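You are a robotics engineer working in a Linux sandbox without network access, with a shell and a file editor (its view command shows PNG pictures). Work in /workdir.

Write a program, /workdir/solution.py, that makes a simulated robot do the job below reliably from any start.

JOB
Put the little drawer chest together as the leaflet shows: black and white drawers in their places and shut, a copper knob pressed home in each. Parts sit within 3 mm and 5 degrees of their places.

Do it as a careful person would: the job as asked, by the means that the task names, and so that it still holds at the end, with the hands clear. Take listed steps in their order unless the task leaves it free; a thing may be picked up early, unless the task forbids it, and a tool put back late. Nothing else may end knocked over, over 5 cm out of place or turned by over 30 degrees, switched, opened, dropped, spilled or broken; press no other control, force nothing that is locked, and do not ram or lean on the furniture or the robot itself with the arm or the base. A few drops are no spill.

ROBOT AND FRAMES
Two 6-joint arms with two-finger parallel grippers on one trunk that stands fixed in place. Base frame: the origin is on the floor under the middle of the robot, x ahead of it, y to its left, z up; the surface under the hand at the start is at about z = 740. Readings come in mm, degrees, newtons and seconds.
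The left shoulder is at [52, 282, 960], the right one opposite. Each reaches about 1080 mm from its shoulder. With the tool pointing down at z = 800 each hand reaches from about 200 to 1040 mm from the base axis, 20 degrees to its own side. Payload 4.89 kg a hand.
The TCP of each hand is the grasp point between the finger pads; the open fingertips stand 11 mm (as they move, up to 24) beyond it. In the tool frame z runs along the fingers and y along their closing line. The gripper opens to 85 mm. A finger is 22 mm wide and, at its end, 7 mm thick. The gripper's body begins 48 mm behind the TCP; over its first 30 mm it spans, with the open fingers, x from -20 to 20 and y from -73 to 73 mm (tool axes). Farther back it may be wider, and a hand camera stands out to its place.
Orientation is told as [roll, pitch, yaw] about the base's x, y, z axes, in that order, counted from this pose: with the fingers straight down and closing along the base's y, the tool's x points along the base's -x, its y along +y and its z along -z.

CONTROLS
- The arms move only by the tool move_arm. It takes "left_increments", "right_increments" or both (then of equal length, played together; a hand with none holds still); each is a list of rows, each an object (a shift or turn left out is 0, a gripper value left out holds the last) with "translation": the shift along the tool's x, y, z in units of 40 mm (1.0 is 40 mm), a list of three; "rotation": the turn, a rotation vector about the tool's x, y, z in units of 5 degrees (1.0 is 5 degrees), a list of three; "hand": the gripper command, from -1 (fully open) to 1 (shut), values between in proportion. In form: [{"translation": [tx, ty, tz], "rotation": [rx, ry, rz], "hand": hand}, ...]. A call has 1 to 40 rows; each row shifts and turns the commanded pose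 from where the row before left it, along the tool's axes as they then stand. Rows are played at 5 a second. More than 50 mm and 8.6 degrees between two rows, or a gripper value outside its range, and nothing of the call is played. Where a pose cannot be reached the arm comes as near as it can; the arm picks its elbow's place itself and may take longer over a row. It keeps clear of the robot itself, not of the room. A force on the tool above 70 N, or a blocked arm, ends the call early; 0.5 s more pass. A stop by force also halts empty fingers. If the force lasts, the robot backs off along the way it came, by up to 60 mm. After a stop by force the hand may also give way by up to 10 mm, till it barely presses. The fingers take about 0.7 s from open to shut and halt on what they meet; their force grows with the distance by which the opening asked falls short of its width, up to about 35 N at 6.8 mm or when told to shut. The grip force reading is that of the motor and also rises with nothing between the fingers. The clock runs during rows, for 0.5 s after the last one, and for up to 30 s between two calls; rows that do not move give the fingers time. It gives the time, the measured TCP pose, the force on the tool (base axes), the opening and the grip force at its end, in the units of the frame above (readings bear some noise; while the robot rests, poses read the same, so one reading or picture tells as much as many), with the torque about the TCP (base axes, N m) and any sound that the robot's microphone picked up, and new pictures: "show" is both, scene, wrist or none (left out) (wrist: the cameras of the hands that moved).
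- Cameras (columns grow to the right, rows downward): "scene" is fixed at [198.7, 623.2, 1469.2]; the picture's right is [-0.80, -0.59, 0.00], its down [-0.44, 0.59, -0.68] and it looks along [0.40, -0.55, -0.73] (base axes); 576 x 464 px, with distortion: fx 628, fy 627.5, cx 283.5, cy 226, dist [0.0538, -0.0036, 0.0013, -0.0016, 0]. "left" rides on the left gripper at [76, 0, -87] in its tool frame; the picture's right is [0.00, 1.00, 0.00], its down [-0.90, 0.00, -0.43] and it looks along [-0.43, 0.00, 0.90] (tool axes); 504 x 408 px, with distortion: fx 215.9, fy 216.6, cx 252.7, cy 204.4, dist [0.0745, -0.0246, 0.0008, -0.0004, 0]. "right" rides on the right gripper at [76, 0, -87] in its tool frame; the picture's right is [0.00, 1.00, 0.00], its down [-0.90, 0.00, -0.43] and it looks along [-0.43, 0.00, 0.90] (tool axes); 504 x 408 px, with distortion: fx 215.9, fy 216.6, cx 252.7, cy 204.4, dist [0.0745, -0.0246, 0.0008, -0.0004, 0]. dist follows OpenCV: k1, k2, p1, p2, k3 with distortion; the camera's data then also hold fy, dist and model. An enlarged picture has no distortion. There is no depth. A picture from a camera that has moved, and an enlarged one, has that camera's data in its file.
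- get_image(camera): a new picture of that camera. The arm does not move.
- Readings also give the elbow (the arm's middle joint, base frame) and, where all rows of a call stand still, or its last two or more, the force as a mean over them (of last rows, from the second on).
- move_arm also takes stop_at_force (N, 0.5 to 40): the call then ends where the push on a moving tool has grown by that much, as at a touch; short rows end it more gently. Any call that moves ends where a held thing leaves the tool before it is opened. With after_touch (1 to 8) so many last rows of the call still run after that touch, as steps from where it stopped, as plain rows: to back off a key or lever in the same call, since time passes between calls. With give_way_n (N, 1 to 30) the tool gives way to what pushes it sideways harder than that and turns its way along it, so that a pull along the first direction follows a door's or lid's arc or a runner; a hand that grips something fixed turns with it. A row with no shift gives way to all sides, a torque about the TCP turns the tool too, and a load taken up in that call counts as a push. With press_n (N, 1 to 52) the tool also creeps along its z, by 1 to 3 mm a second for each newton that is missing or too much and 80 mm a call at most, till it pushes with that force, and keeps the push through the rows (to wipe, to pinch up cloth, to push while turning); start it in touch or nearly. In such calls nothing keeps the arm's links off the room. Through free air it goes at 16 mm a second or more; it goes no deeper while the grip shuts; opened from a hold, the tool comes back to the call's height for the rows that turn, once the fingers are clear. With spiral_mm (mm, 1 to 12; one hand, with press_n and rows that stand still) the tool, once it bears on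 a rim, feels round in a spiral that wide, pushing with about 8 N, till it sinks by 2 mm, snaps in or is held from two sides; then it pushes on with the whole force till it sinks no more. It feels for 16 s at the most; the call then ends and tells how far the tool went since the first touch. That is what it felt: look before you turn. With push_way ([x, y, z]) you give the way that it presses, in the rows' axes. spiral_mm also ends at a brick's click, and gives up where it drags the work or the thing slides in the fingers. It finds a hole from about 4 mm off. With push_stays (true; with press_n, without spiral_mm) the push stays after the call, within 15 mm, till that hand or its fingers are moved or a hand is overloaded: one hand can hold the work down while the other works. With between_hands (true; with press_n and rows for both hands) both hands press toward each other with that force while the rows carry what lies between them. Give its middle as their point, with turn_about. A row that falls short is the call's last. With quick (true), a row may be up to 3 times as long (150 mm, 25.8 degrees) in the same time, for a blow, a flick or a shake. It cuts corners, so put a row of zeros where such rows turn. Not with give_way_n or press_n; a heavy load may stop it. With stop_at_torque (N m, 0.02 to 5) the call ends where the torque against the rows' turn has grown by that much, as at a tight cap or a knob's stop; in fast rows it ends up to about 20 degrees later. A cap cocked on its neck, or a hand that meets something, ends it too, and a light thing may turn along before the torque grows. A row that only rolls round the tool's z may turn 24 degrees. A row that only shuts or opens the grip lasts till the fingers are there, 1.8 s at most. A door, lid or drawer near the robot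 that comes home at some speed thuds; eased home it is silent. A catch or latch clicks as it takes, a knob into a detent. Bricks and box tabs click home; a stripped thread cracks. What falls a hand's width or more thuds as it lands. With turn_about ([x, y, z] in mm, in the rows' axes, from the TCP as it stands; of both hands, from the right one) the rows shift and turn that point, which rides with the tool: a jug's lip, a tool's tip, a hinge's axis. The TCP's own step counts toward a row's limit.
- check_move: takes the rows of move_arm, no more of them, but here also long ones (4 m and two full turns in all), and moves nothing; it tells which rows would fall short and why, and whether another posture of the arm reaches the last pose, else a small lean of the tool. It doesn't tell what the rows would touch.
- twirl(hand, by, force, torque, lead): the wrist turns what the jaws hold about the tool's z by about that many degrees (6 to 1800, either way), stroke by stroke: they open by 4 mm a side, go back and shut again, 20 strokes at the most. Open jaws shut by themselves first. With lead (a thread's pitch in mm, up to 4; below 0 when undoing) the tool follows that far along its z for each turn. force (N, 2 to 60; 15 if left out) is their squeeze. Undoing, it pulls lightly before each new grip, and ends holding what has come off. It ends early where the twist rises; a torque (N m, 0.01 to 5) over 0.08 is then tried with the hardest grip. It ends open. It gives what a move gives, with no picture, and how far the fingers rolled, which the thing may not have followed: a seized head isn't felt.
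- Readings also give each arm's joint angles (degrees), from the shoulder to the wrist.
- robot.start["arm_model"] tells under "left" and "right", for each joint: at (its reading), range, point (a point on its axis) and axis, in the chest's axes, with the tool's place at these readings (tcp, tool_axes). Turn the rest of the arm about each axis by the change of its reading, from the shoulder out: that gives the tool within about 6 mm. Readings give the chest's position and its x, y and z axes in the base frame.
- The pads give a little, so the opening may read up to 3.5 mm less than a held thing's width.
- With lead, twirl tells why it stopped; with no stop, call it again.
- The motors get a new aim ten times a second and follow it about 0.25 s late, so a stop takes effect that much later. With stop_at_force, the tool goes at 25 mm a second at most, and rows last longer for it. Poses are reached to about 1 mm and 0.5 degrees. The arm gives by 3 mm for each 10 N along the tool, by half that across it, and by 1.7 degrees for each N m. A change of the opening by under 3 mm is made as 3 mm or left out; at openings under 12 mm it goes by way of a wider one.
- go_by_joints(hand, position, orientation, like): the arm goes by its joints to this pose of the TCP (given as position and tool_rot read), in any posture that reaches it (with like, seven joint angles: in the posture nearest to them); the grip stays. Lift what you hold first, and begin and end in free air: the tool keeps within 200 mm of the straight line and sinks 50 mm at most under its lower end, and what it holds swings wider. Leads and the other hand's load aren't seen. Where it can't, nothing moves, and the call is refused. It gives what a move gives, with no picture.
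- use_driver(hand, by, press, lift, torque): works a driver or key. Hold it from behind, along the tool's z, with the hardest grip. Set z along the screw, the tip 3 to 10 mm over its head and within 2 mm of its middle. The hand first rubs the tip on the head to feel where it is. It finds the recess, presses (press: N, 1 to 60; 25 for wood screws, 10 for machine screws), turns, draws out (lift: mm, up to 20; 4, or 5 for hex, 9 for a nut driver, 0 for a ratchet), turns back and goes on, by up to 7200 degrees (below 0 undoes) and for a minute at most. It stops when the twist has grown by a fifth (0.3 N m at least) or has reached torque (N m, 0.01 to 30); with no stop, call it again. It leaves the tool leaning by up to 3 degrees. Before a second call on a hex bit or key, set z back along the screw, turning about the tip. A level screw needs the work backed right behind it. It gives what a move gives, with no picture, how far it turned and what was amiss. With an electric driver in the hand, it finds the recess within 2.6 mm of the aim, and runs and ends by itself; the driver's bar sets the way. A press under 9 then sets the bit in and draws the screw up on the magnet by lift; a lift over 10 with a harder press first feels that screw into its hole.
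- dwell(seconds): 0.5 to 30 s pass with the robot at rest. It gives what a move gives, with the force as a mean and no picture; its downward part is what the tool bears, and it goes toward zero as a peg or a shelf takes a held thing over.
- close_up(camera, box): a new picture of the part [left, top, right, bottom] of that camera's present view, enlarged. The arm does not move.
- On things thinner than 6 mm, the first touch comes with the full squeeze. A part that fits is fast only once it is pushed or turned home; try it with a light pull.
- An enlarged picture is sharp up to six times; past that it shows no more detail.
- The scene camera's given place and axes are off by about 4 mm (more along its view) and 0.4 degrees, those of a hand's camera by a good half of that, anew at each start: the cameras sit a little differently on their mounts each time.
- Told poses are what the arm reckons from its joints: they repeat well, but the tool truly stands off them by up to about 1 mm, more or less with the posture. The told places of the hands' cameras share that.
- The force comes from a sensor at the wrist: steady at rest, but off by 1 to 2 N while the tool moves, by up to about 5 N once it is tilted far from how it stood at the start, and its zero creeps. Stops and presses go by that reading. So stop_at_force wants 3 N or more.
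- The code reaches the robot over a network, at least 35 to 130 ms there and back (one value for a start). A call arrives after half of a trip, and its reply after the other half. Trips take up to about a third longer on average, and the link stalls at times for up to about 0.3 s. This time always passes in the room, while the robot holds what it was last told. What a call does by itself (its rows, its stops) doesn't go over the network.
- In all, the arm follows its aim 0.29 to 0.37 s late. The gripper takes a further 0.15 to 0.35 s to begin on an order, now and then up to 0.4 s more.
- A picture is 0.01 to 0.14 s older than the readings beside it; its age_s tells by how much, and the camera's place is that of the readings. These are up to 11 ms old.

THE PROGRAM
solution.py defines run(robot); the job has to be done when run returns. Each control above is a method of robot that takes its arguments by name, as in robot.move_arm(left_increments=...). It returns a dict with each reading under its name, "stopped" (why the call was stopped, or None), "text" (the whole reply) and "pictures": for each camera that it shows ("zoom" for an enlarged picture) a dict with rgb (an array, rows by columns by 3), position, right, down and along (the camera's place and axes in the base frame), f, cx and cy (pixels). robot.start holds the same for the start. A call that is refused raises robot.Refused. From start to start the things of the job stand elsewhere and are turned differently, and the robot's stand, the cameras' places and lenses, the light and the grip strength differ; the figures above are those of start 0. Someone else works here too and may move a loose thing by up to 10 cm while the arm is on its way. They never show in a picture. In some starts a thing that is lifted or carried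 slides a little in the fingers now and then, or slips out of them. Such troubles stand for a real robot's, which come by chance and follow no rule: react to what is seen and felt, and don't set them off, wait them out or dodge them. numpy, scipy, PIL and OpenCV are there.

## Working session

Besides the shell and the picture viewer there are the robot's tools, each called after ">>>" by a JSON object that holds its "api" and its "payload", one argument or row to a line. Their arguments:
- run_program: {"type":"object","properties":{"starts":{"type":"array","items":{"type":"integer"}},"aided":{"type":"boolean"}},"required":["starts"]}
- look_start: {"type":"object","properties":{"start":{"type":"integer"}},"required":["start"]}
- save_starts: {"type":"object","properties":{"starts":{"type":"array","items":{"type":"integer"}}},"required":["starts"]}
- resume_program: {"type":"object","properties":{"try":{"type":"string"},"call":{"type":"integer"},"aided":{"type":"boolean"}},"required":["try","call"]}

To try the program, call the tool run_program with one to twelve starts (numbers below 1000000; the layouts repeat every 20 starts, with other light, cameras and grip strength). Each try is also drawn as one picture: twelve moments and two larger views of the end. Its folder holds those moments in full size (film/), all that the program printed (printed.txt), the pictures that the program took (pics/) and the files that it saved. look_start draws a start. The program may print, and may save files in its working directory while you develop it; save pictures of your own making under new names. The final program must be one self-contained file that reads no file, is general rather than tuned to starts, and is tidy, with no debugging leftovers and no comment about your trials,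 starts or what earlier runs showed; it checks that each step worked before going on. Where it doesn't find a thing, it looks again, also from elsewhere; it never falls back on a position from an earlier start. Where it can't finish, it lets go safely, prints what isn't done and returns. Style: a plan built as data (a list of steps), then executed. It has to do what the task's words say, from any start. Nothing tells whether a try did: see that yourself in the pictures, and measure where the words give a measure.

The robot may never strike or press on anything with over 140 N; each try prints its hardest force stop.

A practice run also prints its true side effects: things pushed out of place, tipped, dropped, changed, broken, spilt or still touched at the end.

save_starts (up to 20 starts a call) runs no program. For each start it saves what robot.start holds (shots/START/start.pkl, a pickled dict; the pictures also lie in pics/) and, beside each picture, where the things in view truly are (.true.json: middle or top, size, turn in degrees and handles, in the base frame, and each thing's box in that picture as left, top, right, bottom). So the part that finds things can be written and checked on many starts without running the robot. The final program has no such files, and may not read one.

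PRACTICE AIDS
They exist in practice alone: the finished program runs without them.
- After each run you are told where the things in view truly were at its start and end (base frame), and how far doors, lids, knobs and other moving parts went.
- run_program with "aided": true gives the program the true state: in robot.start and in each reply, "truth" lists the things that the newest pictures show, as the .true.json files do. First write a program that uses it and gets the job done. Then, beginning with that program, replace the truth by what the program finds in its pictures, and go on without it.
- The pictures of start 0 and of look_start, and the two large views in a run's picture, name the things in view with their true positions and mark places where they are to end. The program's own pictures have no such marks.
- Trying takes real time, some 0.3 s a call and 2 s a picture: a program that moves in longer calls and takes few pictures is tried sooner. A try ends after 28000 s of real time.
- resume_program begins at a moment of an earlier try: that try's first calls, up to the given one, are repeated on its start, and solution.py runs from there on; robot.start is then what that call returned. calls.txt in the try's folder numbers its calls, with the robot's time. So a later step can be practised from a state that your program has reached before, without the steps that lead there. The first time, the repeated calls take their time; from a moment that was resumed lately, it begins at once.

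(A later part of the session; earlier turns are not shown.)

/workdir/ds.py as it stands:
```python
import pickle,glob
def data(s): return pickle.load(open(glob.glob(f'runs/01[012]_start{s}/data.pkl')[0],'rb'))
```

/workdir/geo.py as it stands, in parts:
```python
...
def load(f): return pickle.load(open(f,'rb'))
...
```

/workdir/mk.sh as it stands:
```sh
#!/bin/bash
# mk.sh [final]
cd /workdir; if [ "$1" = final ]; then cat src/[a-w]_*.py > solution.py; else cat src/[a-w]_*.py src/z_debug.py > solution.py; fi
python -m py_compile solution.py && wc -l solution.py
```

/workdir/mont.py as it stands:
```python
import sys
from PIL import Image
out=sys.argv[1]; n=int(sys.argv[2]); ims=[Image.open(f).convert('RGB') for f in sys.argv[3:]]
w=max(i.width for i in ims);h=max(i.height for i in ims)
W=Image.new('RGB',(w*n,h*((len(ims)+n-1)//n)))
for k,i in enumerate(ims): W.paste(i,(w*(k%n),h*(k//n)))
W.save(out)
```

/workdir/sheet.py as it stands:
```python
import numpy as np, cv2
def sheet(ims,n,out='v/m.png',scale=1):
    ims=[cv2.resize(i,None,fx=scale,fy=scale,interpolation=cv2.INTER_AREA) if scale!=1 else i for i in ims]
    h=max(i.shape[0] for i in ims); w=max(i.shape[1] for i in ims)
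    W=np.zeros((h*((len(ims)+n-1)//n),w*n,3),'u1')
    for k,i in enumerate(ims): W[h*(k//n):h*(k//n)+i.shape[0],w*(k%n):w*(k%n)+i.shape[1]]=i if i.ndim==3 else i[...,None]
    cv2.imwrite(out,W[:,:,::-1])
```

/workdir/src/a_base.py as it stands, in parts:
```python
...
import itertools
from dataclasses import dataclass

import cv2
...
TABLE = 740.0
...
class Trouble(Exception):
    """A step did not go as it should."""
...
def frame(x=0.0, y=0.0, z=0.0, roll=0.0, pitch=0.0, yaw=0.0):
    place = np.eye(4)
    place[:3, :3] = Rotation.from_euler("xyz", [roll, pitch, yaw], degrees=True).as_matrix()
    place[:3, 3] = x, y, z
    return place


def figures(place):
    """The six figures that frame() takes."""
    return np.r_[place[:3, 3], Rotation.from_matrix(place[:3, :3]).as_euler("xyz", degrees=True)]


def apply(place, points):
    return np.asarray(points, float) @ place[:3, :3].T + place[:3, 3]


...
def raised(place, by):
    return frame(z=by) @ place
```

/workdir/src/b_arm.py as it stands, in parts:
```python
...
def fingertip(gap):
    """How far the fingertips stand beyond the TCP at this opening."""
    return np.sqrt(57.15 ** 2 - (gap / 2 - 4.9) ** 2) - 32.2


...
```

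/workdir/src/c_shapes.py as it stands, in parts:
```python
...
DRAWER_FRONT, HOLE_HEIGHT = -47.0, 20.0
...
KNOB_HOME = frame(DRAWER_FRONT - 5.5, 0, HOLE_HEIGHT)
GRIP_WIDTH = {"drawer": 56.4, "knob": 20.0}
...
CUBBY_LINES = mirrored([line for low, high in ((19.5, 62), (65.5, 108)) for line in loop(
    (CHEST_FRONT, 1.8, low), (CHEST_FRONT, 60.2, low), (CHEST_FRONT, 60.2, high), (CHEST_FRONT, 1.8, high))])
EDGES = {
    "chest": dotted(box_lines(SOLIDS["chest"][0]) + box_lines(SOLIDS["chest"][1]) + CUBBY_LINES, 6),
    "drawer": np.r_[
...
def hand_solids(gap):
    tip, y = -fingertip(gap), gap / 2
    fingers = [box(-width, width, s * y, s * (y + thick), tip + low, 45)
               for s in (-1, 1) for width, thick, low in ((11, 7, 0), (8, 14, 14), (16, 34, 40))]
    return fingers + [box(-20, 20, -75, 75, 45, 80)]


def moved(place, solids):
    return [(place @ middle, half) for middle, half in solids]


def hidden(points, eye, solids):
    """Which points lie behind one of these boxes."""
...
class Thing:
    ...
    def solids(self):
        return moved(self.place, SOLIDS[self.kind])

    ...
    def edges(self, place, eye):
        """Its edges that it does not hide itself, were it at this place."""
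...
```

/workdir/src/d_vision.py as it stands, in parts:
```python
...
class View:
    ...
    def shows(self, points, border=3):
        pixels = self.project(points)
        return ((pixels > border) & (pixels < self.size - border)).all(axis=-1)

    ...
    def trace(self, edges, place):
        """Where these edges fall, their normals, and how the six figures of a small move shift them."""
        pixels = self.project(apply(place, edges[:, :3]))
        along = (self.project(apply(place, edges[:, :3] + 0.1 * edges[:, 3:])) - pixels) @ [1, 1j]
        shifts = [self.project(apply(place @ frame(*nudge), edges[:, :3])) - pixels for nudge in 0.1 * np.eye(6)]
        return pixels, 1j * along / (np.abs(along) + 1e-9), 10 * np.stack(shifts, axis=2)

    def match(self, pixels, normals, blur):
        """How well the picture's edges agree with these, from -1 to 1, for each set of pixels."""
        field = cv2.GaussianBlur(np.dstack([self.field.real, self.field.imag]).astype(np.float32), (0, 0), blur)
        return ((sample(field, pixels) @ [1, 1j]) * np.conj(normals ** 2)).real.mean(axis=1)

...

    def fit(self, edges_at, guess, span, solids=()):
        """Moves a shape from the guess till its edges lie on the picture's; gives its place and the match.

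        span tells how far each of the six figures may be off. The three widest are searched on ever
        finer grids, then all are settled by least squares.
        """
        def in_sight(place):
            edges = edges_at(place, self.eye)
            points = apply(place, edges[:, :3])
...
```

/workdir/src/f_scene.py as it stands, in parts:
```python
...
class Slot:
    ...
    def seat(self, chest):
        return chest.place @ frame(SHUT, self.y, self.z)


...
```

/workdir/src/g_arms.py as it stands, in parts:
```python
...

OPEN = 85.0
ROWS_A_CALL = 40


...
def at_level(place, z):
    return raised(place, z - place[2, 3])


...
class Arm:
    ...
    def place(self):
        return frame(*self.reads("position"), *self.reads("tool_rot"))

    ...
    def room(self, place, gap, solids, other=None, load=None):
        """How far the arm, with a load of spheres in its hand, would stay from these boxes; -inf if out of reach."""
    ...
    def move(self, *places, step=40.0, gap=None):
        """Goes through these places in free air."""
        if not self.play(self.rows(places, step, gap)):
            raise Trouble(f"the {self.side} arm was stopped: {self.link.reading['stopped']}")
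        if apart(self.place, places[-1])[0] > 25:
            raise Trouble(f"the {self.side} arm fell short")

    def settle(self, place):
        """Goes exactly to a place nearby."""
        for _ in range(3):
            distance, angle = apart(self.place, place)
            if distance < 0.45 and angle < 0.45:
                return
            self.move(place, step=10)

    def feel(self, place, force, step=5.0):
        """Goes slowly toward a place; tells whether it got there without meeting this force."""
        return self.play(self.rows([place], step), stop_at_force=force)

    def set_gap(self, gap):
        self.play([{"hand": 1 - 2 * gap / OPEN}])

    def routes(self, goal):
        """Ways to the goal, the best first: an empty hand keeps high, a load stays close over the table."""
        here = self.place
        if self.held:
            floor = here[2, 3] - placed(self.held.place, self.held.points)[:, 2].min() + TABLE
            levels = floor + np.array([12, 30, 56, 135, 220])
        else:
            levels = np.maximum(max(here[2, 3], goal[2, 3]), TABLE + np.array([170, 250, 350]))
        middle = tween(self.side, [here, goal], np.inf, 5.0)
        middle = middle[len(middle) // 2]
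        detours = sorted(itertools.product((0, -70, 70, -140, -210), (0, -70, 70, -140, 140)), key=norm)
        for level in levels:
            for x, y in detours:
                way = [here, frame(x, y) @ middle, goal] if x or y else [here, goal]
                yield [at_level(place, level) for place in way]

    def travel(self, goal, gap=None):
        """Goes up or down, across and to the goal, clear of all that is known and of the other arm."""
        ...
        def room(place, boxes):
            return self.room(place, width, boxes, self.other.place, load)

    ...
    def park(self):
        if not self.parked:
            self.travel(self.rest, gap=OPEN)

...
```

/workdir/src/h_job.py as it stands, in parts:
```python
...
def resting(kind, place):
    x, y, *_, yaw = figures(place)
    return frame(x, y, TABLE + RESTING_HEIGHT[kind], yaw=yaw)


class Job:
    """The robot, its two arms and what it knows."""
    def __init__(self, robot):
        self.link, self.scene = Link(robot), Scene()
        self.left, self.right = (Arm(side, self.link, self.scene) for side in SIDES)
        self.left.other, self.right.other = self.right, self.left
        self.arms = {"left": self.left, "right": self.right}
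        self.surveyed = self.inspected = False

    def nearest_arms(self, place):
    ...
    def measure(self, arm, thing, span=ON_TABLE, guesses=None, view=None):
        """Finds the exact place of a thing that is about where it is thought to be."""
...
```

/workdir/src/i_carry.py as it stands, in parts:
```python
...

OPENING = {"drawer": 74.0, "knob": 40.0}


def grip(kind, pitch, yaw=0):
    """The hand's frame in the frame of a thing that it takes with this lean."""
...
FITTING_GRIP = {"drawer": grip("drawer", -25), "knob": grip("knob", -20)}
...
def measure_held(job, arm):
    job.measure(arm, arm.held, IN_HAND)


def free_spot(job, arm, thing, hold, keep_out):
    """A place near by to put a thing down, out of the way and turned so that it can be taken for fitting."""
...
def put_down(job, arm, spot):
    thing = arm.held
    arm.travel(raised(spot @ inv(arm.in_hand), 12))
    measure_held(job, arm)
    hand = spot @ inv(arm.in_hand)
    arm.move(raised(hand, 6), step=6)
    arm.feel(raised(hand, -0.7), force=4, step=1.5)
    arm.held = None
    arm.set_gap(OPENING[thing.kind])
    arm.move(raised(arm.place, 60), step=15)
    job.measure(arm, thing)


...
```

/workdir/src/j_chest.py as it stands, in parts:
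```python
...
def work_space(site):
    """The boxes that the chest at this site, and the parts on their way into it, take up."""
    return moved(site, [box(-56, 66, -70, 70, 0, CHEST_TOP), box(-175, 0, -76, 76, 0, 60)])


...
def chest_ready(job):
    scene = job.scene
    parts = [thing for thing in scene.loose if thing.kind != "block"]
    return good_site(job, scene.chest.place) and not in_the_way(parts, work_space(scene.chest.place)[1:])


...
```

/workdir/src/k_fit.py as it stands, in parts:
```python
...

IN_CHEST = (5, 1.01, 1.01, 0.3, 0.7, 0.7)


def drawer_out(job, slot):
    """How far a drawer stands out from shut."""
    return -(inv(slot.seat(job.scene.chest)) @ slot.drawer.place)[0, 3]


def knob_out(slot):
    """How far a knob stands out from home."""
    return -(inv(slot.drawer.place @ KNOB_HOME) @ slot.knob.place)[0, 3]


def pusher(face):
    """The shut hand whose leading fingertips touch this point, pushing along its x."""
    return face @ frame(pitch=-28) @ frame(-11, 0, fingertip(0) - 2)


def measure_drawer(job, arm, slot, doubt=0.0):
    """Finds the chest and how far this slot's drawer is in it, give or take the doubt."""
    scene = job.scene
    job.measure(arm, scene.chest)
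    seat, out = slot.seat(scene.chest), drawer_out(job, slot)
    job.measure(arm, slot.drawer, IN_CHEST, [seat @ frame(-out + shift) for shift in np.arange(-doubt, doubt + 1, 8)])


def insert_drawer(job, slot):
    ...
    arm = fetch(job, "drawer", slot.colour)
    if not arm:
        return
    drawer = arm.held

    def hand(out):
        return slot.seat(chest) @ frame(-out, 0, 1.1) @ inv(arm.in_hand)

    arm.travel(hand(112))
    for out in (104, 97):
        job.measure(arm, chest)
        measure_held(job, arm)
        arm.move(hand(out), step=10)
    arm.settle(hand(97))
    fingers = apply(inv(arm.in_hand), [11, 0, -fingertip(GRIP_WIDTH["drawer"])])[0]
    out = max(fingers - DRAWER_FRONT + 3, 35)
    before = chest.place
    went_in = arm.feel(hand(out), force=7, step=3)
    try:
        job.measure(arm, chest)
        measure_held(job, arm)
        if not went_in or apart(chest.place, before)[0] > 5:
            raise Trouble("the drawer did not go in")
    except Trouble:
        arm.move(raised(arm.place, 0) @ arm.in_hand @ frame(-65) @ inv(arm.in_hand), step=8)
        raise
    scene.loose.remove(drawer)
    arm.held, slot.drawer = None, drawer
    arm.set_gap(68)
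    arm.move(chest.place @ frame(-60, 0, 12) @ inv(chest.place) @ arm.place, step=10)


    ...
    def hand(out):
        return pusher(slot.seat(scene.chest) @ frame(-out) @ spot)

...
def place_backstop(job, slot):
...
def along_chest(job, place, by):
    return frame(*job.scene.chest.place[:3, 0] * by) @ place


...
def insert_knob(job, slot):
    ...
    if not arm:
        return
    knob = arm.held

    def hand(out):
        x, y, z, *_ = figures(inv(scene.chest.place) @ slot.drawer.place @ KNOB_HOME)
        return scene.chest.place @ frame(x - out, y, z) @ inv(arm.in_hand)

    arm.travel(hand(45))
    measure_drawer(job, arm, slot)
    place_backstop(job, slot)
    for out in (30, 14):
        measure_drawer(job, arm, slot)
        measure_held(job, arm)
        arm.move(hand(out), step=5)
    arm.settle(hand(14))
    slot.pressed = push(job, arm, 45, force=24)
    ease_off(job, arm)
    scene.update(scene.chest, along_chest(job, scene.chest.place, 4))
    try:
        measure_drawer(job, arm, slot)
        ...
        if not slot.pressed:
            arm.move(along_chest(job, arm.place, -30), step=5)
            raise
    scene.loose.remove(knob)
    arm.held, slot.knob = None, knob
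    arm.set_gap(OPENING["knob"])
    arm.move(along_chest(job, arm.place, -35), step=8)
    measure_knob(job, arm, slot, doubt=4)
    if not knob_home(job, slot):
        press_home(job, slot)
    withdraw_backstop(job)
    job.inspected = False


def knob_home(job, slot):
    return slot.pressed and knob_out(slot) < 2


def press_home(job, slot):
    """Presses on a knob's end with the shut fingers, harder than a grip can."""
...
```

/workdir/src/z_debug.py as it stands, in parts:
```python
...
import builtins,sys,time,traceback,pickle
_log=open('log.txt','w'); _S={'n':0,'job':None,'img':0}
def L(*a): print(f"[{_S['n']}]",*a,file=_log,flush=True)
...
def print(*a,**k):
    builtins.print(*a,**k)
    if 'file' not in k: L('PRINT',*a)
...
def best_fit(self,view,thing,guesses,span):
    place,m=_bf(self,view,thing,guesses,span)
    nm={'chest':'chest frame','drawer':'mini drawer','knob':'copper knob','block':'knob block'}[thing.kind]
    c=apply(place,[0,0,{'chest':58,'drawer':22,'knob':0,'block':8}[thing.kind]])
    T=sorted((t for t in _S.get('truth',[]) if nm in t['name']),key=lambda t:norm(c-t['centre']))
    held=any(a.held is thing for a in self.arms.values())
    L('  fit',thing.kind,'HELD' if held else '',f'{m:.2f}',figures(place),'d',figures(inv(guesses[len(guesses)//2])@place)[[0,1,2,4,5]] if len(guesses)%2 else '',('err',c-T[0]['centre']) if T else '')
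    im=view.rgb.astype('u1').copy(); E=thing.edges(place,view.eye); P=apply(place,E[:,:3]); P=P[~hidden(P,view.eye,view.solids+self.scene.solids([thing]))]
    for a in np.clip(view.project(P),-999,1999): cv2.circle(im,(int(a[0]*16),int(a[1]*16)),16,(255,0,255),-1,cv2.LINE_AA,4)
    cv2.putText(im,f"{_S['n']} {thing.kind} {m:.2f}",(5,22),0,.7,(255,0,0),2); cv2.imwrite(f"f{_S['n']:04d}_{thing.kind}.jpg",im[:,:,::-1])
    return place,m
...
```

```bash
cd /workdir && cat > t5.py <<'E'
from dev import *
import pickle
s=pickle.load(open(sorted(glob.glob('shots/*/start.pkl'))[0],'rb'))
class R: start=s
job=Job(R); sc=job.scene
ch=sc.chest; ch.place=frame(580,90,TABLE); sc.chest_seen=True
def vis(arm,hand,gap,extra):
    cam=hand@arm.camera; eye=cam[:3,3]
    E=ch.edges(ch.place,eye); P=apply(ch.place,E[:,:3]); q=apply(inv(cam),P); px=216*q[:,:2]/np.maximum(q[:,2:],1)+[252,204]
    ok=(px>3).all(1)&(px<[501,405]).all(1)&~hidden(P,eye,moved(hand,hand_solids(gap))+extra)
    return ok.sum(),(np.abs(E[ok][:,3:])>.7).sum(0)
for name,g in (('plain',grip('drawer',-25)),('flip',grip('drawer',25,180))):
  for slot in sc.slots[::2]:
    for out in (130,104,70,45):
        d=Thing('drawer',slot.seat(ch)@frame(-out,0,1)); h=d.place@g
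        print(name,slot.name,out,vis(job.left,h,56,d.solids),[round(a.room(h,68,ch.solids),1) for a in (job.left,job.right)])
for slot in sc.slots[::2]:
    for out in (45,30,14,0):
        k=Thing('knob',slot.seat(ch)@KNOB_HOME@frame(-out)); h=k.place@FITTING_GRIP['knob']
        print('knob',slot.name,out,vis(job.right,h,20,k.solids))
g=grip('drawer',25,180)
for x in (475,550,665):
  print([ (y,yaw,[int(np.isfinite(min(a.room(s.seat(Thing('chest',frame(x,y,TABLE,yaw=yaw)))@frame(-o)@g,68,[]) for s in sc.slots for o in (112,45)))) for a in (job.left,job.right)]) for y in (-15,100,215) for yaw in (-10,0,10)])
E
python t5.py
```

```text
plain bottom left 130 (np.int64(5), array([0, 0, 5])) [np.float64(92.2), np.float64(92.2)]
plain bottom left 104 (np.int64(8), array([0, 3, 5])) [np.float64(66.2), np.float64(66.2)]
plain bottom left 70 (np.int64(41), array([ 0, 32,  9])) [np.float64(32.2), np.float64(32.2)]
plain bottom left 45 (np.int64(51), array([ 0, 36, 15])) [np.float64(7.2), np.float64(7.2)]
plain top left 130 (np.int64(18), array([ 0,  4, 14])) [np.float64(92.1), np.float64(92.1)]
plain top left 104 (np.int64(30), array([ 0, 10, 20])) [np.float64(66.2), np.float64(66.2)]
plain top left 70 (np.int64(71), array([ 0, 46, 25])) [np.float64(32.2), np.float64(32.2)]
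plain top left 45 (np.int64(116), array([ 2, 89, 25])) [np.float64(7.2), np.float64(7.2)]
flip bottom left 130 (np.int64(139), array([ 0, 81, 58])) [np.float64(72.4), np.float64(72.4)]
flip bottom left 104 (np.int64(180), array([  0, 101,  79])) [np.float64(55.0), np.float64(55.0)]
flip bottom left 70 (np.int64(154), array([ 5, 89, 60])) [np.float64(32.2), np.float64(32.2)]
flip bottom left 45 (np.int64(25), array([ 9, 15,  1])) [np.float64(7.2), np.float64(7.2)]
flip top left 130 (np.int64(241), array([  4, 145,  92])) [np.float64(92.1), np.float64(92.1)]
flip top left 104 (np.int64(163), array([12, 88, 63])) [np.float64(66.2), np.float64(66.2)]
flip top left 70 (np.int64(134), array([25, 76, 33])) [np.float64(32.2), np.float64(32.2)]
flip top left 45 (np.int64(60), array([34, 22,  4])) [np.float64(7.2), np.float64(7.2)]
knob bottom left 45 (np.int64(14), array([ 0, 14,  0]))
knob bottom left 30 (np.int64(43), array([ 0, 30, 13]))
knob bottom left 14 (np.int64(54), array([ 0, 36, 18]))
knob bottom left 0 (np.int64(68), array([ 0, 39, 29]))
knob top left 45 (np.int64(69), array([ 0, 45, 24]))
knob top left 30 (np.int64(121), array([ 0, 70, 51]))
knob top left 14 (np.int64(145), array([ 2, 82, 61]))
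knob top left 0 (np.int64(164), array([ 5, 88, 71]))
[(-15, -10, [1, 1]), (-15, 0, [1, 1]), (-15, 10, [1, 1]), (100, -10, [0, 1]), (100, 0, [0, 1]), (100, 10, [1, 1]), (215, -10, [0, 1]), (215, 0, [0, 1]), (215, 10, [0, 1])]
[(-15, -10, [1, 1]), (-15, 0, [1, 1]), (-15, 10, [1, 1]), (100, -10, [0, 1]), (100, 0, [1, 1]), (100, 10, [1, 1]), (215, -10, [0, 1]), (215, 0, [0, 1]), (215, 10, [0, 1])]
[(-15, -10, [1, 1]), (-15, 0, [1, 1]), (-15, 10, [1, 1]), (100, -10, [0, 1]), (100, 0, [1, 1]), (100, 10, [1, 1]), (215, -10, [0, 1]), (215, 0, [0, 1]), (215, 10, [1, 1])]
```

```bash
cd /workdir && python - <<'E'
import re
def sub(f,a,b):
    s=open(f).read(); assert s.count(a)==1,(f,a,s.count(a)); open(f,'w').write(s.replace(a,b))
sub('src/c_shapes.py','+ CUBBY_LINES, 6)','+ CUBBY_LINES, 4)')
s=open('src/k_fit.py').read()
a=s.index('    arm.travel(hand(112))'); b=s.index('    scene.loose.remove(drawer)')
s=s[:a]+'''    arm.travel(hand(112))
    for out in (104, 97):
        measure_held(job, arm)
        arm.move(hand(out), step=10)
    arm.settle(hand(97))
    fingers = apply(inv(arm.in_hand), [11, 0, -fingertip(GRIP_WIDTH["drawer"])])[0]
    try:
        for out in (68, max(fingers - DRAWER_FRONT + 3, 35)):
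            if not arm.feel(hand(out), force=7, step=3):
                raise Trouble("the drawer does not go in")
            job.measure(arm, chest, STAYED)
            measure_held(job, arm)
    except Trouble:
        arm.move(along_chest(job, arm.place, -65), step=8)
        raise
'''+s[b:]
s=s.replace('IN_CHEST = (5, 1.01, 1.01, 0.3, 0.7, 0.7)\n','STAYED = (3, 3, 1.01, 0, 0, 1)\nIN_CHEST = (5, 1.01, 1.01, 0.3, 0.7, 0.7)\n')
s=s.replace("""    arm.travel(hand(45))
    measure_drawer(job, arm, slot)
    place_backstop(job, slot)
    for out in (30, 14):
""","""    arm.travel(hand(26))
    measure_drawer(job, arm, slot)
    place_backstop(job, slot)
    for out in (18, 14):
""")
open('src/k_fit.py','w').write(s)
sub('src/i_carry.py','''    arm.held = None
    arm.set_gap(OPENING[thing.kind])
    arm.move(raised(arm.place, 60), step=15)
    job.measure(arm, thing)
''','''    arm.let_go()
    arm.move(raised(arm.place, 60), step=15)
    job.measure(arm, thing)
''')
sub('src/g_arms.py','''    def routes(self, goal):''','''    def let_go(self):
        """Opens a little first, so that the thing comes to rest between the fingers."""
        kind, self.held = self.held.kind, None
        self.set_gap(GRIP_WIDTH[kind] + 4)
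        self.set_gap(OPENING[kind])

    def routes(self, goal):''')
sub('src/g_arms.py','OPEN = 85.0\n','OPEN = 85.0\nOPENING = {"drawer": 74.0, "knob": 40.0}\n')
sub('src/i_carry.py','OPENING = {"drawer": 74.0, "knob": 40.0}\n\n\n','')
sub('src/h_job.py','''        self.surveyed = self.inspected = False
''','''        self.surveyed = self.inspected = self.troubled = False
        self.turns = 0
''')
open('src/l_plan.py','w').write('''# ---------------------------------------------------------------- getting out of trouble

def empty_hands(job):
    """Puts down what is held, at a free spot or else right where the hand is."""
    for arm in job.arms.values():
        if arm.held:
            spot = free_spot(job, arm, arm.held, inv(arm.in_hand), work_space(job.scene.chest.place))
            put_down(job, arm, resting(arm.held.kind, arm.held.place) if spot is None else spot)


def lift_hands(job):
    """Takes the hands up from among the things and away."""
    for arm in job.arms.values():
        if arm.place[2, 3] < TABLE + 150:
            if arm.gap > 10:
                arm.set_gap(min(arm.gap + 15, OPEN))
            arm.move(at_level(arm.place, TABLE + 190), step=15)
    park(job)
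    job.troubled = False


def let_go_safely(job):
    """Lowers whatever is still held till it rests on something, and opens the hand."""
    for arm in job.arms.values():
        with suppress(Trouble):
            if arm.held:
                arm.feel(at_level(arm.place, TABLE + 20), force=4)
                arm.let_go()
    with suppress(Trouble):
        lift_hands(job)


# ---------------------------------------------------------------- the plan

@dataclass
class Step:
    name: str
    action: Callable
    done: Callable
    tries: int = 12


def make_plan(job):
    """The steps in their order. The first two have work to do only after something went wrong."""
    scene, arms = job.scene, job.arms.values()

    def for_slot(slot, name, action, done):
        return Step(name.format(slot.name), lambda job: action(job, slot), lambda: done(slot))

    plan = [Step("put down what is held", empty_hands, lambda: not any(arm.held for arm in arms), tries=20),
            Step("lift the hands", lift_hands, lambda: not job.troubled, tries=50),
            Step("calibrate the cameras", calibrate, lambda: all(arm.correction is not None for arm in arms)),
            Step("find the parts", survey, lambda: job.surveyed, tries=30),
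            Step("find the chest's front", find_front, lambda: scene.front_known, tries=50),
            Step("stand the chest facing the robot", set_up_chest, lambda: chest_ready(job), tries=30)]
    for slot in scene.slots:
        plan += [for_slot(slot, "put in the {} drawer", insert_drawer, lambda slot: slot.drawer),
                 for_slot(slot, "shut the {} drawer", shut_drawer, lambda slot: drawer_shut(job, slot))]
    for slot in scene.slots:
        plan += [for_slot(slot, "put in the {} knob", insert_knob, lambda slot: slot.knob),
                 for_slot(slot, "press the {} knob home", finish_knob, knob_home)]
    return plan + [Step("check the whole chest", inspect, lambda: job.inspected),
                   Step("take the hands away", park, lambda: all(arm.parked for arm in arms))]


def run(robot):
    """Always works on the first step that is not done, so that what has come undone is done again."""
    job = Job(robot)
    plan = make_plan(job)
    while step := next((step for step in plan if not step.done()), None):
        if not step.tries:
            let_go_safely(job)
            print("Not done:", "; ".join(step.name for step in plan if not step.done()))
            return
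        step.tries -= 1
        try:
            step.action(job)
        except Trouble as trouble:
            print(f"{step.name}: {trouble}")
            job.troubled, job.surveyed, job.inspected = True, False, False
    print("The chest is put together.")


''')
sub('src/a_base.py','from dataclasses import dataclass\n','from collections.abc import Callable\nfrom contextlib import suppress\nfrom dataclasses import dataclass\n')
sub('src/k_fit.py','''def knob_home(job, slot):
    return slot.pressed and knob_out(slot) < 2


''','')
sub('src/k_fit.py','if not knob_home(job, slot):','if not knob_home(slot):')
sub('src/k_fit.py','''def pusher(face):''','''def drawer_shut(job, slot):
    return slot.drawer and drawer_out(job, slot) < 1.5


def knob_home(slot):
    return slot.pressed and knob_out(slot) < 2


def pusher(face):''')
sub('src/z_debug.py',' recover ',' empty_hands lift_hands ')
E
cat >> src/z_debug.py <<'E'
_run=run
def run(robot):
    global _MAXT
    t0=time.time()
    try: _run(robot)
    except _Stop: builtins.print('DEBUG STOP')
    finally: L('END real',round(time.time()-t0))
class _Stop(Exception): pass
_p=print
def print(*a,**k):
    _p(*a,**k); _S['tr']=_S.get('tr',0)+1
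    if _S['tr']>=MAX_TROUBLES and ':' in str(a[0]): raise _Stop
MAX_TROUBLES=3
E
./mk.sh
```

```text
1443 solution.py
```

>>> {"api": "run_program", "payload": {
  "starts": [17,19],
  "aided": true
}}

```text
start 17: the program ran to its end; ended at 94 s after 49 calls; force stops 0; side effects: dc knob4 is still touched; picture: runs/015_start17/film.png
truly, at the start (base frame, mm): chest frame middle [674.0, 208.0, 798.0], turned -87.0 degrees; black mini drawer middle [562.0, 486.0, 762.0], turned -123.0 degrees; white mini drawer middle [639.0, 361.0, 762.0], turned -96.0 degrees; white mini drawer middle [632.0, 20.0, 762.0], turned -88.0 degrees; black mini drawer middle [480.0, -29.0, 762.0], turned -101.0 degrees; copper knob middle [582.0, 93.0, 750.0], turned 58.0 degrees; copper knob middle [440.0, 230.0, 750.0], turned 25.0 degrees; copper knob middle [476.0, -121.0, 750.0], turned 40.0 degrees; copper knob middle [649.0, 97.0, 750.0], turned -147.0 degrees
truly, at the end (base frame, mm): chest frame middle [674.0, 208.0, 798.0], turned -87.0 degrees; black mini drawer middle [562.0, 486.0, 762.0], turned -123.0 degrees; white mini drawer middle [639.0, 361.0, 762.0], turned -96.0 degrees; white mini drawer middle [632.0, 20.0, 762.0], turned -88.0 degrees; black mini drawer middle [480.0, -29.0, 762.0], turned -101.0 degrees; copper knob middle [582.0, 93.0, 750.0], turned 58.0 degrees; copper knob middle [440.0, 230.0, 750.0], turned 25.0 degrees; copper knob middle [476.0, -121.0, 750.0], turned 40.0 degrees; copper knob middle [656.0, -66.0, 762.0], turned 81.0 degrees; knob block middle [740.0, -50.0, 748.0], turned -90.0 degrees; steel ball middle [752.0, -351.0, 762.0], turned 90.0 degrees; steel ball middle [798.0, -351.0, 762.0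], turned 90.0 degrees; steel ball middle [752.0, -397.0, 762.0], turned 90.0 degrees; ball cage middle [610.0, -410.0, 752.0], turned -80.0 degrees; drawer chest leaflet middle [931.0, 173.0, 873.0], turned -86.0 degrees; steel ball middle [798.0, -397.0, 762.0], turned 90.0 degrees
stand the chest facing the robot: the knob is not where it was expected
DEBUG STOP

start 19: the program ran to its end; ended at 135 s after 72 calls; force stops 0; side effects: none; picture: runs/015_start19/film.png
truly, at the start (base frame, mm): chest frame middle [571.0, 98.0, 798.0], turned -77.0 degrees; black mini drawer middle [547.0, 348.0, 762.0], turned -69.0 degrees; white mini drawer middle [453.0, 224.0, 762.0], turned -95.0 degrees; white mini drawer middle [497.0, -90.0, 762.0], turned -90.0 degrees; black mini drawer middle [568.0, -203.0, 762.0], turned -84.0 degrees; copper knob middle [722.0, -18.0, 750.0], turned 60.0 degrees; copper knob middle [746.0, -151.0, 750.0], turned 67.0 degrees; copper knob middle [469.0, 114.0, 750.0], turned -120.0 degrees; copper knob middle [681.0, 163.0, 750.0], turned -18.0 degrees; knob block middle [690.0, -150.0, 748.0], turned -90.0 degrees; steel ball middle [702.0, -451.0, 762.0], turned 90.0 degrees; drawer chest leaflet middle [889.0, 90.0, 873.0], turned -90.0 degrees; steel ball middle [748.0, -451.0, 762.0], turned 90.0 degrees
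truly, at the end (base frame, mm): chest frame middle [578.0, 90.0, 798.0], turned -90.0 degrees; black mini drawer middle [547.0, 348.0, 762.0], turned -69.0 degrees; white mini drawer middle [453.0, 224.0, 762.0], turned -95.0 degrees; white mini drawer middle [497.0, -90.0, 762.0], turned -90.0 degrees; black mini drawer middle [568.0, -203.0, 762.0], turned -84.0 degrees; copper knob middle [722.0, -18.0, 750.0], turned 60.0 degrees; copper knob middle [746.0, -151.0, 750.0], turned 67.0 degrees; copper knob middle [381.0, -65.0, 750.0], turned 92.0 degrees; copper knob middle [681.0, 163.0, 750.0], turned -18.0 degrees; ball cage middle [560.0, -510.0, 752.0], turned -80.0 degrees; turntable base middle [570.0, -760.0, 778.0], turned -90.0 degrees; drawer chest leaflet middle [889.0, 90.0, 873.0], turned -90.0 degrees
put in the bottom left drawer: the drawer is not where it was expected
DEBUG STOP
```

```bash
cd /workdir && sed -i "s/_p(\*a,\*\*k); _S\['tr'\]=_S.get('tr',0)+1/_p(*a,**k)\n    if 'file' in k: return\n    _S['tr']=_S.get('tr',0)+1/" src/z_debug.py && sed -i "s/('err',c-T\[0\]\['centre'\]) if T else ''/'err '+str(c-T[0]['centre']) if T else ''/" src/z_debug.py; tail -14 runs/015_start17/log.txt | cut -c1-400; tail -24 runs/015_start19/log.txt | cut -c1-200; python mont.py v/m.png 3 $(ls runs/015_start17/f*.jpg | tail -3) $(ls runs/015_start19/f*.jpg | tail -3)
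```

```text
[36] find_front t 58.3
[39]   fit chest  0.85 [674.2 207.2 739.8  -0.    0.    3.2] d [ 0.7  0.7 -0.2  0.  -0. ] ('err', array([ 0.2, -0.8, -0.2]))
[39] relocate knob[649.  95.]  t 69.1
[39] pick_up left knob[649.  95.] [  2.9  -0.   18.8   0.  -25.  180. ] t 69.1
[41]   fit knob  0.80 [ 649.1   97.1  749.8    0.    -0.  -146.9] d [-0.9 -1.3 -0.2 -0.  -0.6] ('err', array([ 0.1,  0.1, -0.2]))
[43]    mv l {'stop_at_force': 7} [646.   94.9 768.3] [ -0.3 -24.8  33.5] F [0.5 0.4 1.2] gap 40.0 []
[44]   fit knob  0.76 [ 649.1   97.2  750.     0.     0.  -146.5] d [-0.1 -0.1  0.   0.   0.4] ('err', array([0.1, 0.2, 0. ]))
[47]   fit knob HELD 0.72 [ 648.8   96.3  762.3    0.3   -0.2 -147.8] d [ 0.5  0.3  0.3 -0.2 -0.6] ('err', array([-0.2, -0.7,  0.3]))
[47] put_down left [655. -65. 750.   0.   0.   0.] t 83.7
[49]   fit knob HELD 0.23 [666.4 -65.5 768.1   0.   -2.1  -0.1] d [10.9 -0.2  6.3 -1.9 -0.5] ('err', array([10.4,  0.5,  6.1]))
[49] TROUBLE in put_down the knob is not where it was expected
[49] TROUBLE in relocate the knob is not where it was expected
[49] PRINT stand the chest facing the robot: the knob is not where it was expected
[49] END real 72
[42]   fit knob  0.65 [ 470.3  115.1  750.6   -0.     0.  -120.1] d [-0.1  0.2  0.6  0.  -0.4] ('err', array([1.3, 1.1, 0.6]))
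[45]   fit knob HELD 0.59 [ 468.9  112.7  763.4   -0.    -0.4 -120. ] d [ 2.5 -0.4  1.3 -0.4 -0.6] ('err', array([-0.1, -1.3,  2.4]))
[45] put_down left [380. -65. 750.   0.   0.   0.] t 82.7
[48]   fit knob HELD 0.55 [378.3 -64.2 761.5   0.3   0.9   1. ] d [-1.7  0.4 -0.6  0.9  0.8] ('err', array([-0.7, -0.2,  1.5]))
[50]    mv l {'stop_at_force': 4} [382.7 -65.  769.3] [  0.  -24.3 179.7] F [-0.1  1.3 -0.3] gap 20.0 ["stopped in row 6 (left hand): the force on the tool changed by as much as was asked; the command
[54]   fit knob  0.74 [379.5 -65.6 750.2   0.    0.    1.2] d [-0.9 -0.6  0.2  0.   1.4] ('err', array([-1.5, -0.6,  0.2]))
[54] guide_chest [580.  90. 740.   0.   0.   0.] t 100.6
[57]   fit chest  0.71 [572.2  98.7 740.7  -0.   -0.   12.5] d [ 0.4  0.1  0.7 -0.  -0.1] ('err', array([1.2, 0.7, 0.7]))
[59]   fit chest  0.80 [571.4  98.2 741.1  -0.   -0.   12.5] d [-0.9 -0.3  1.1 -0.   0. ] ('err', array([0.4, 0.2, 1.1]))
[60]    mv l {'stop_at_force': 4} [572.   98.2 867.9] [ 0.  -0.1 12.6] F [ 0.2 -0.4  0.7] gap 85.3 ["stopped in row 10 (left hand): the force on the tool changed by as much as was asked; the commanded
[61]    mv l {'press_n': 13} [572.   98.  867.7] [ 0.  -0.2 12.6] F [-3.1  1.6 13.9] gap 85.6 []
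[62]    mv l {'press_n': 13} [579.9  89.1 867.7] [-0.1 -0.2  0.1] F [-0.2 -0.3 11.8] gap 85.6 []
[65]   fit chest  0.73 [579.4  89.5 740.9   0.   -0.   -0.1] d [-0.9  0.6  0.9 -0.  -0.2] ('err', array([ 1.4, -0.5,  0.9]))
[65] find_front t 122.8
[67]   fit chest  0.84 [579.4  89.3 742.1  -0.   -0.   -0. ] d [-0.  -0.2  2.1 -0.   0.1] ('err', array([ 1.4, -0.7,  2.1]))
[67] insert_drawer bottom left t 125.8
[67] pick_up left drawer[550. 350.] [-21.4   0.   32.1   0.  -25.    0. ] t 125.8
[69]   fit drawer  0.76 [548.6 348.8 741.1  -0.   -0.   21.2] d [-1.9 -0.2  1.1 -0.   0.2] ('err', array([1.6, 0.8, 1.1]))
[71]    mv l {'stop_at_force': 7} [528.7 341.1 774.4] [  0.1 -25.   21.1] F [ 0.6 -0.7  1.4] gap 74.0 []
[72]   fit drawer  0.33 [552.7 348.9 739.5   0.    0.   21. ] d [ 3.9 -1.4 -0.5  0.  -0.2] ('err', array([ 5.7,  0.9, -0.5]))
[72] TROUBLE in pick_up the drawer is not where it was expected
[72] TROUBLE in insert_drawer the drawer is not where it was expected
[72] PRINT put in the bottom left drawer: the drawer is not where it was expected
[72] END real 97
```

View /workdir/v/m.png

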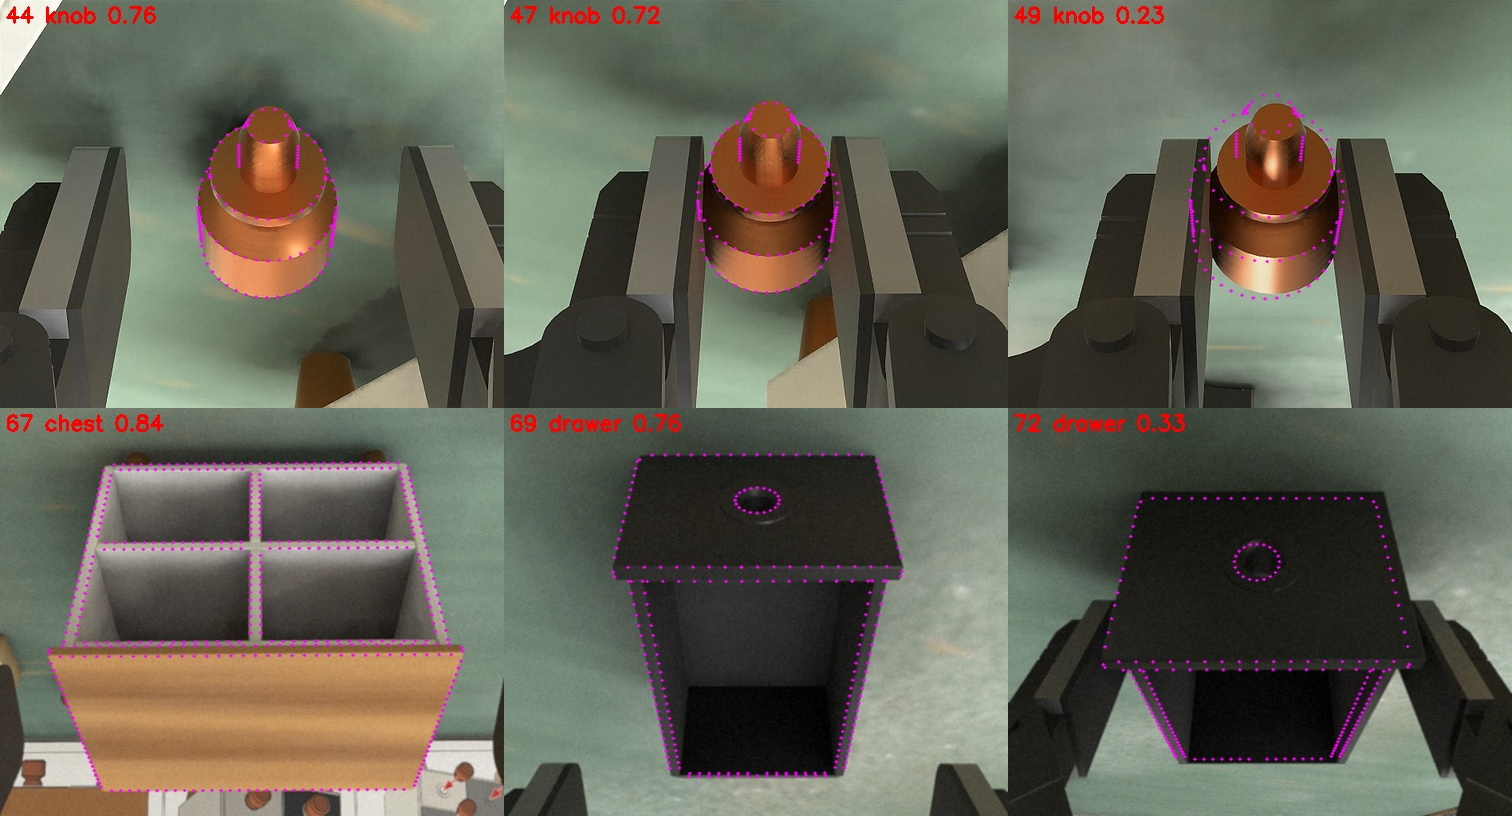

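```bash
cd /workdir && python - <<'E'
s=open('src/d_vision.py').read()
a=s.index('    def fit(self')
s=s[:a]+'''    def search(self, edges, place, span):
        """The best place on a grid over the three widest of the six figures."""
        span = np.where(span >= np.sort(span)[-3], span, 0)
        grid = np.array(list(itertools.product(*[np.linspace(-s, s, 11 if s else 1) for s in span])))
        pixels, normals, shifts = self.trace(edges, place)
        blur = 0.09 * (np.abs(shifts).mean(axis=0) * span).max()
        trials = pixels + np.einsum("npk,gk->gnp", shifts, grid)
        return place @ frame(*grid[self.match(trials, normals, max(blur, 1)).argmax()])

    def refine(self, edges, place, guess, span):
        """Least squares on the distances to the picture's edges, with a pull toward the guess."""
        stiffness = np.diag(1 / (span + 1e-4) ** 2)
        for reach in (4, 3, 2, 2):
            pixels, normals, shifts = self.trace(edges, place)
            offsets, found = self.offsets(pixels, normals, reach)
            effect = shifts[:, 0] * normals.real[:, None] + shifts[:, 1] * normals.imag[:, None]
            step, astray = np.zeros(6), figures(inv(guess) @ place)
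            for _ in range(6):
                weighted = effect.T * found / (1 + (3 * (offsets - effect @ step) / reach) ** 2) / 4
                step = np.linalg.solve(weighted @ effect + stiffness, weighted @ offsets - stiffness @ astray)
            place = place @ frame(*step)
        return place

    def fit(self, edges_at, guess, span, solids=()):
        """Moves a shape from the guess till its edges lie on the picture's; gives its place and the match.

        span tells how far each of the six figures may be off. Near and far searches are both tried.
        """
        def in_sight(place):
            edges = edges_at(place, self.eye)
            points = apply(place, edges[:, :3])
            return edges[self.shows(points) & ~hidden(points, self.eye, solids)]

        def attempt(scales):
            place, edges = guess, in_sight(guess)
            for scale in (*scales, None):
                if len(edges) < 20:
                    return guess, 0.0
                place = self.search(edges, place, scale * span) if scale else self.refine(edges, place, guess, span)
                edges = in_sight(place)
            lengthwise = np.abs(edges[:, 3]) > 0.7
            groups = [group for group in (edges[lengthwise], edges[~lengthwise]) if len(group) >= 10]
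            return place, min((self.match(*self.trace(group, place)[:2], 0.5)[0] for group in groups), default=0.0)

        span = np.array(span, float)
        return max(map(attempt, ((0.12,), (0.35, 0.12), (1, 0.35, 0.12))), key=lambda fit: fit[1])


'''
open('src/d_vision.py','w').write(s)
s=open('src/z_debug.py').read()
s=s.replace("    im=view.rgb.astype('u1').copy();","""    pickle.dump(dict(n=_S['n'],kind=thing.kind,held=held,eye=view.eye,axes=view.axes,f=view.focal,c=view.centre,solids=view.solids+self.scene.solids([thing]),guesses=guesses,span=span,place=place,m=m,truth=T[:1]),_fits); _fits.flush()
    im=view.rgb.astype('u1').copy();""").replace("_log=open('log.txt','w');","_log=open('log.txt','w'); _fits=open('fits.pkl','wb');")
open('src/z_debug.py','w').write(s)
E
./mk.sh
```

```text
1454 solution.py
```

>>> {"api": "run_program", "payload": {
  "starts": [17,19],
  "aided": true
}}

```text
start 17: the program ran to its end; ended at 393 s after 176 calls; force stops 0; side effects: none; picture: runs/016_start17/film.png
truly, at the start (base frame, mm): chest frame middle [674.0, 208.0, 798.0], turned -87.0 degrees; black mini drawer middle [562.0, 486.0, 762.0], turned -123.0 degrees; white mini drawer middle [639.0, 361.0, 762.0], turned -96.0 degrees; white mini drawer middle [632.0, 20.0, 762.0], turned -88.0 degrees; black mini drawer middle [480.0, -29.0, 762.0], turned -101.0 degrees; copper knob middle [582.0, 93.0, 750.0], turned 58.0 degrees; copper knob middle [440.0, 230.0, 750.0], turned 25.0 degrees; copper knob middle [476.0, -121.0, 750.0], turned 40.0 degrees; copper knob middle [649.0, 97.0, 750.0], turned -147.0 degrees
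truly, at the end (base frame, mm): chest frame middle [643.0, 191.0, 798.0], turned -89.0 degrees; black mini drawer middle [562.0, 486.0, 762.0], turned -123.0 degrees; white mini drawer middle [639.0, 361.0, 762.0], turned -96.0 degrees; white mini drawer middle [632.0, 20.0, 762.0], turned -88.0 degrees; black mini drawer middle [480.0, -29.0, 762.0], turned -101.0 degrees; copper knob middle [582.0, 93.0, 750.0], turned 58.0 degrees; copper knob middle [440.0, 230.0, 750.0], turned 25.0 degrees; copper knob middle [476.0, -121.0, 750.0], turned 40.0 degrees; copper knob middle [617.0, 22.0, 753.0], turned -170.0 degrees
stand the chest facing the robot: the knob slipped out of the left hand
put in the bottom left drawer: the drawer is not where it was expected
find the parts: not found: knob
DEBUG STOP

start 19: the program ran to its end; ended at 308 s after 148 calls; force stops 0; side effects: none; picture: runs/016_start19/film.png
truly, at the start (base frame, mm): chest frame middle [571.0, 98.0, 798.0], turned -77.0 degrees; black mini drawer middle [547.0, 348.0, 762.0], turned -69.0 degrees; white mini drawer middle [453.0, 224.0, 762.0], turned -95.0 degrees; white mini drawer middle [497.0, -90.0, 762.0], turned -90.0 degrees; black mini drawer middle [568.0, -203.0, 762.0], turned -84.0 degrees; copper knob middle [722.0, -18.0, 750.0], turned 60.0 degrees; copper knob middle [746.0, -151.0, 750.0], turned 67.0 degrees; copper knob middle [469.0, 114.0, 750.0], turned -120.0 degrees; copper knob middle [681.0, 163.0, 750.0], turned -18.0 degrees; knob block middle [690.0, -150.0, 748.0], turned -90.0 degrees; steel ball middle [702.0, -451.0, 762.0], turned 90.0 degrees; drawer chest leaflet middle [889.0, 90.0, 873.0], turned -90.0 degrees; steel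 ball middle [748.0, -451.0, 762.0], turned 90.0 degrees
truly, at the end (base frame, mm): chest frame middle [578.0, 90.0, 798.0], turned -89.0 degrees; black mini drawer middle [547.0, 348.0, 762.0], turned -69.0 degrees; white mini drawer middle [453.0, 224.0, 762.0], turned -95.0 degrees; white mini drawer middle [497.0, -90.0, 762.0], turned -90.0 degrees; black mini drawer middle [568.0, -203.0, 762.0], turned -84.0 degrees; copper knob middle [722.0, -18.0, 750.0], turned 60.0 degrees; copper knob middle [746.0, -151.0, 750.0], turned 67.0 degrees; copper knob middle [383.0, -66.0, 750.0], turned -90.0 degrees; copper knob middle [681.0, 163.0, 750.0], turned -18.0 degrees; ball cage middle [560.0, -510.0, 752.0], turned -80.0 degrees; turntable base middle [570.0, -760.0, 778.0], turned -90.0 degrees; drawer chest leaflet middle [889.0, 90.0, 873.0], turned -90.0 degrees
put in the bottom left drawer: the drawer is not where it was expected
put in the bottom left drawer: the drawer is not where it was expected
put in the bottom left drawer: the drawer is not where it was expected
DEBUG STOP
```

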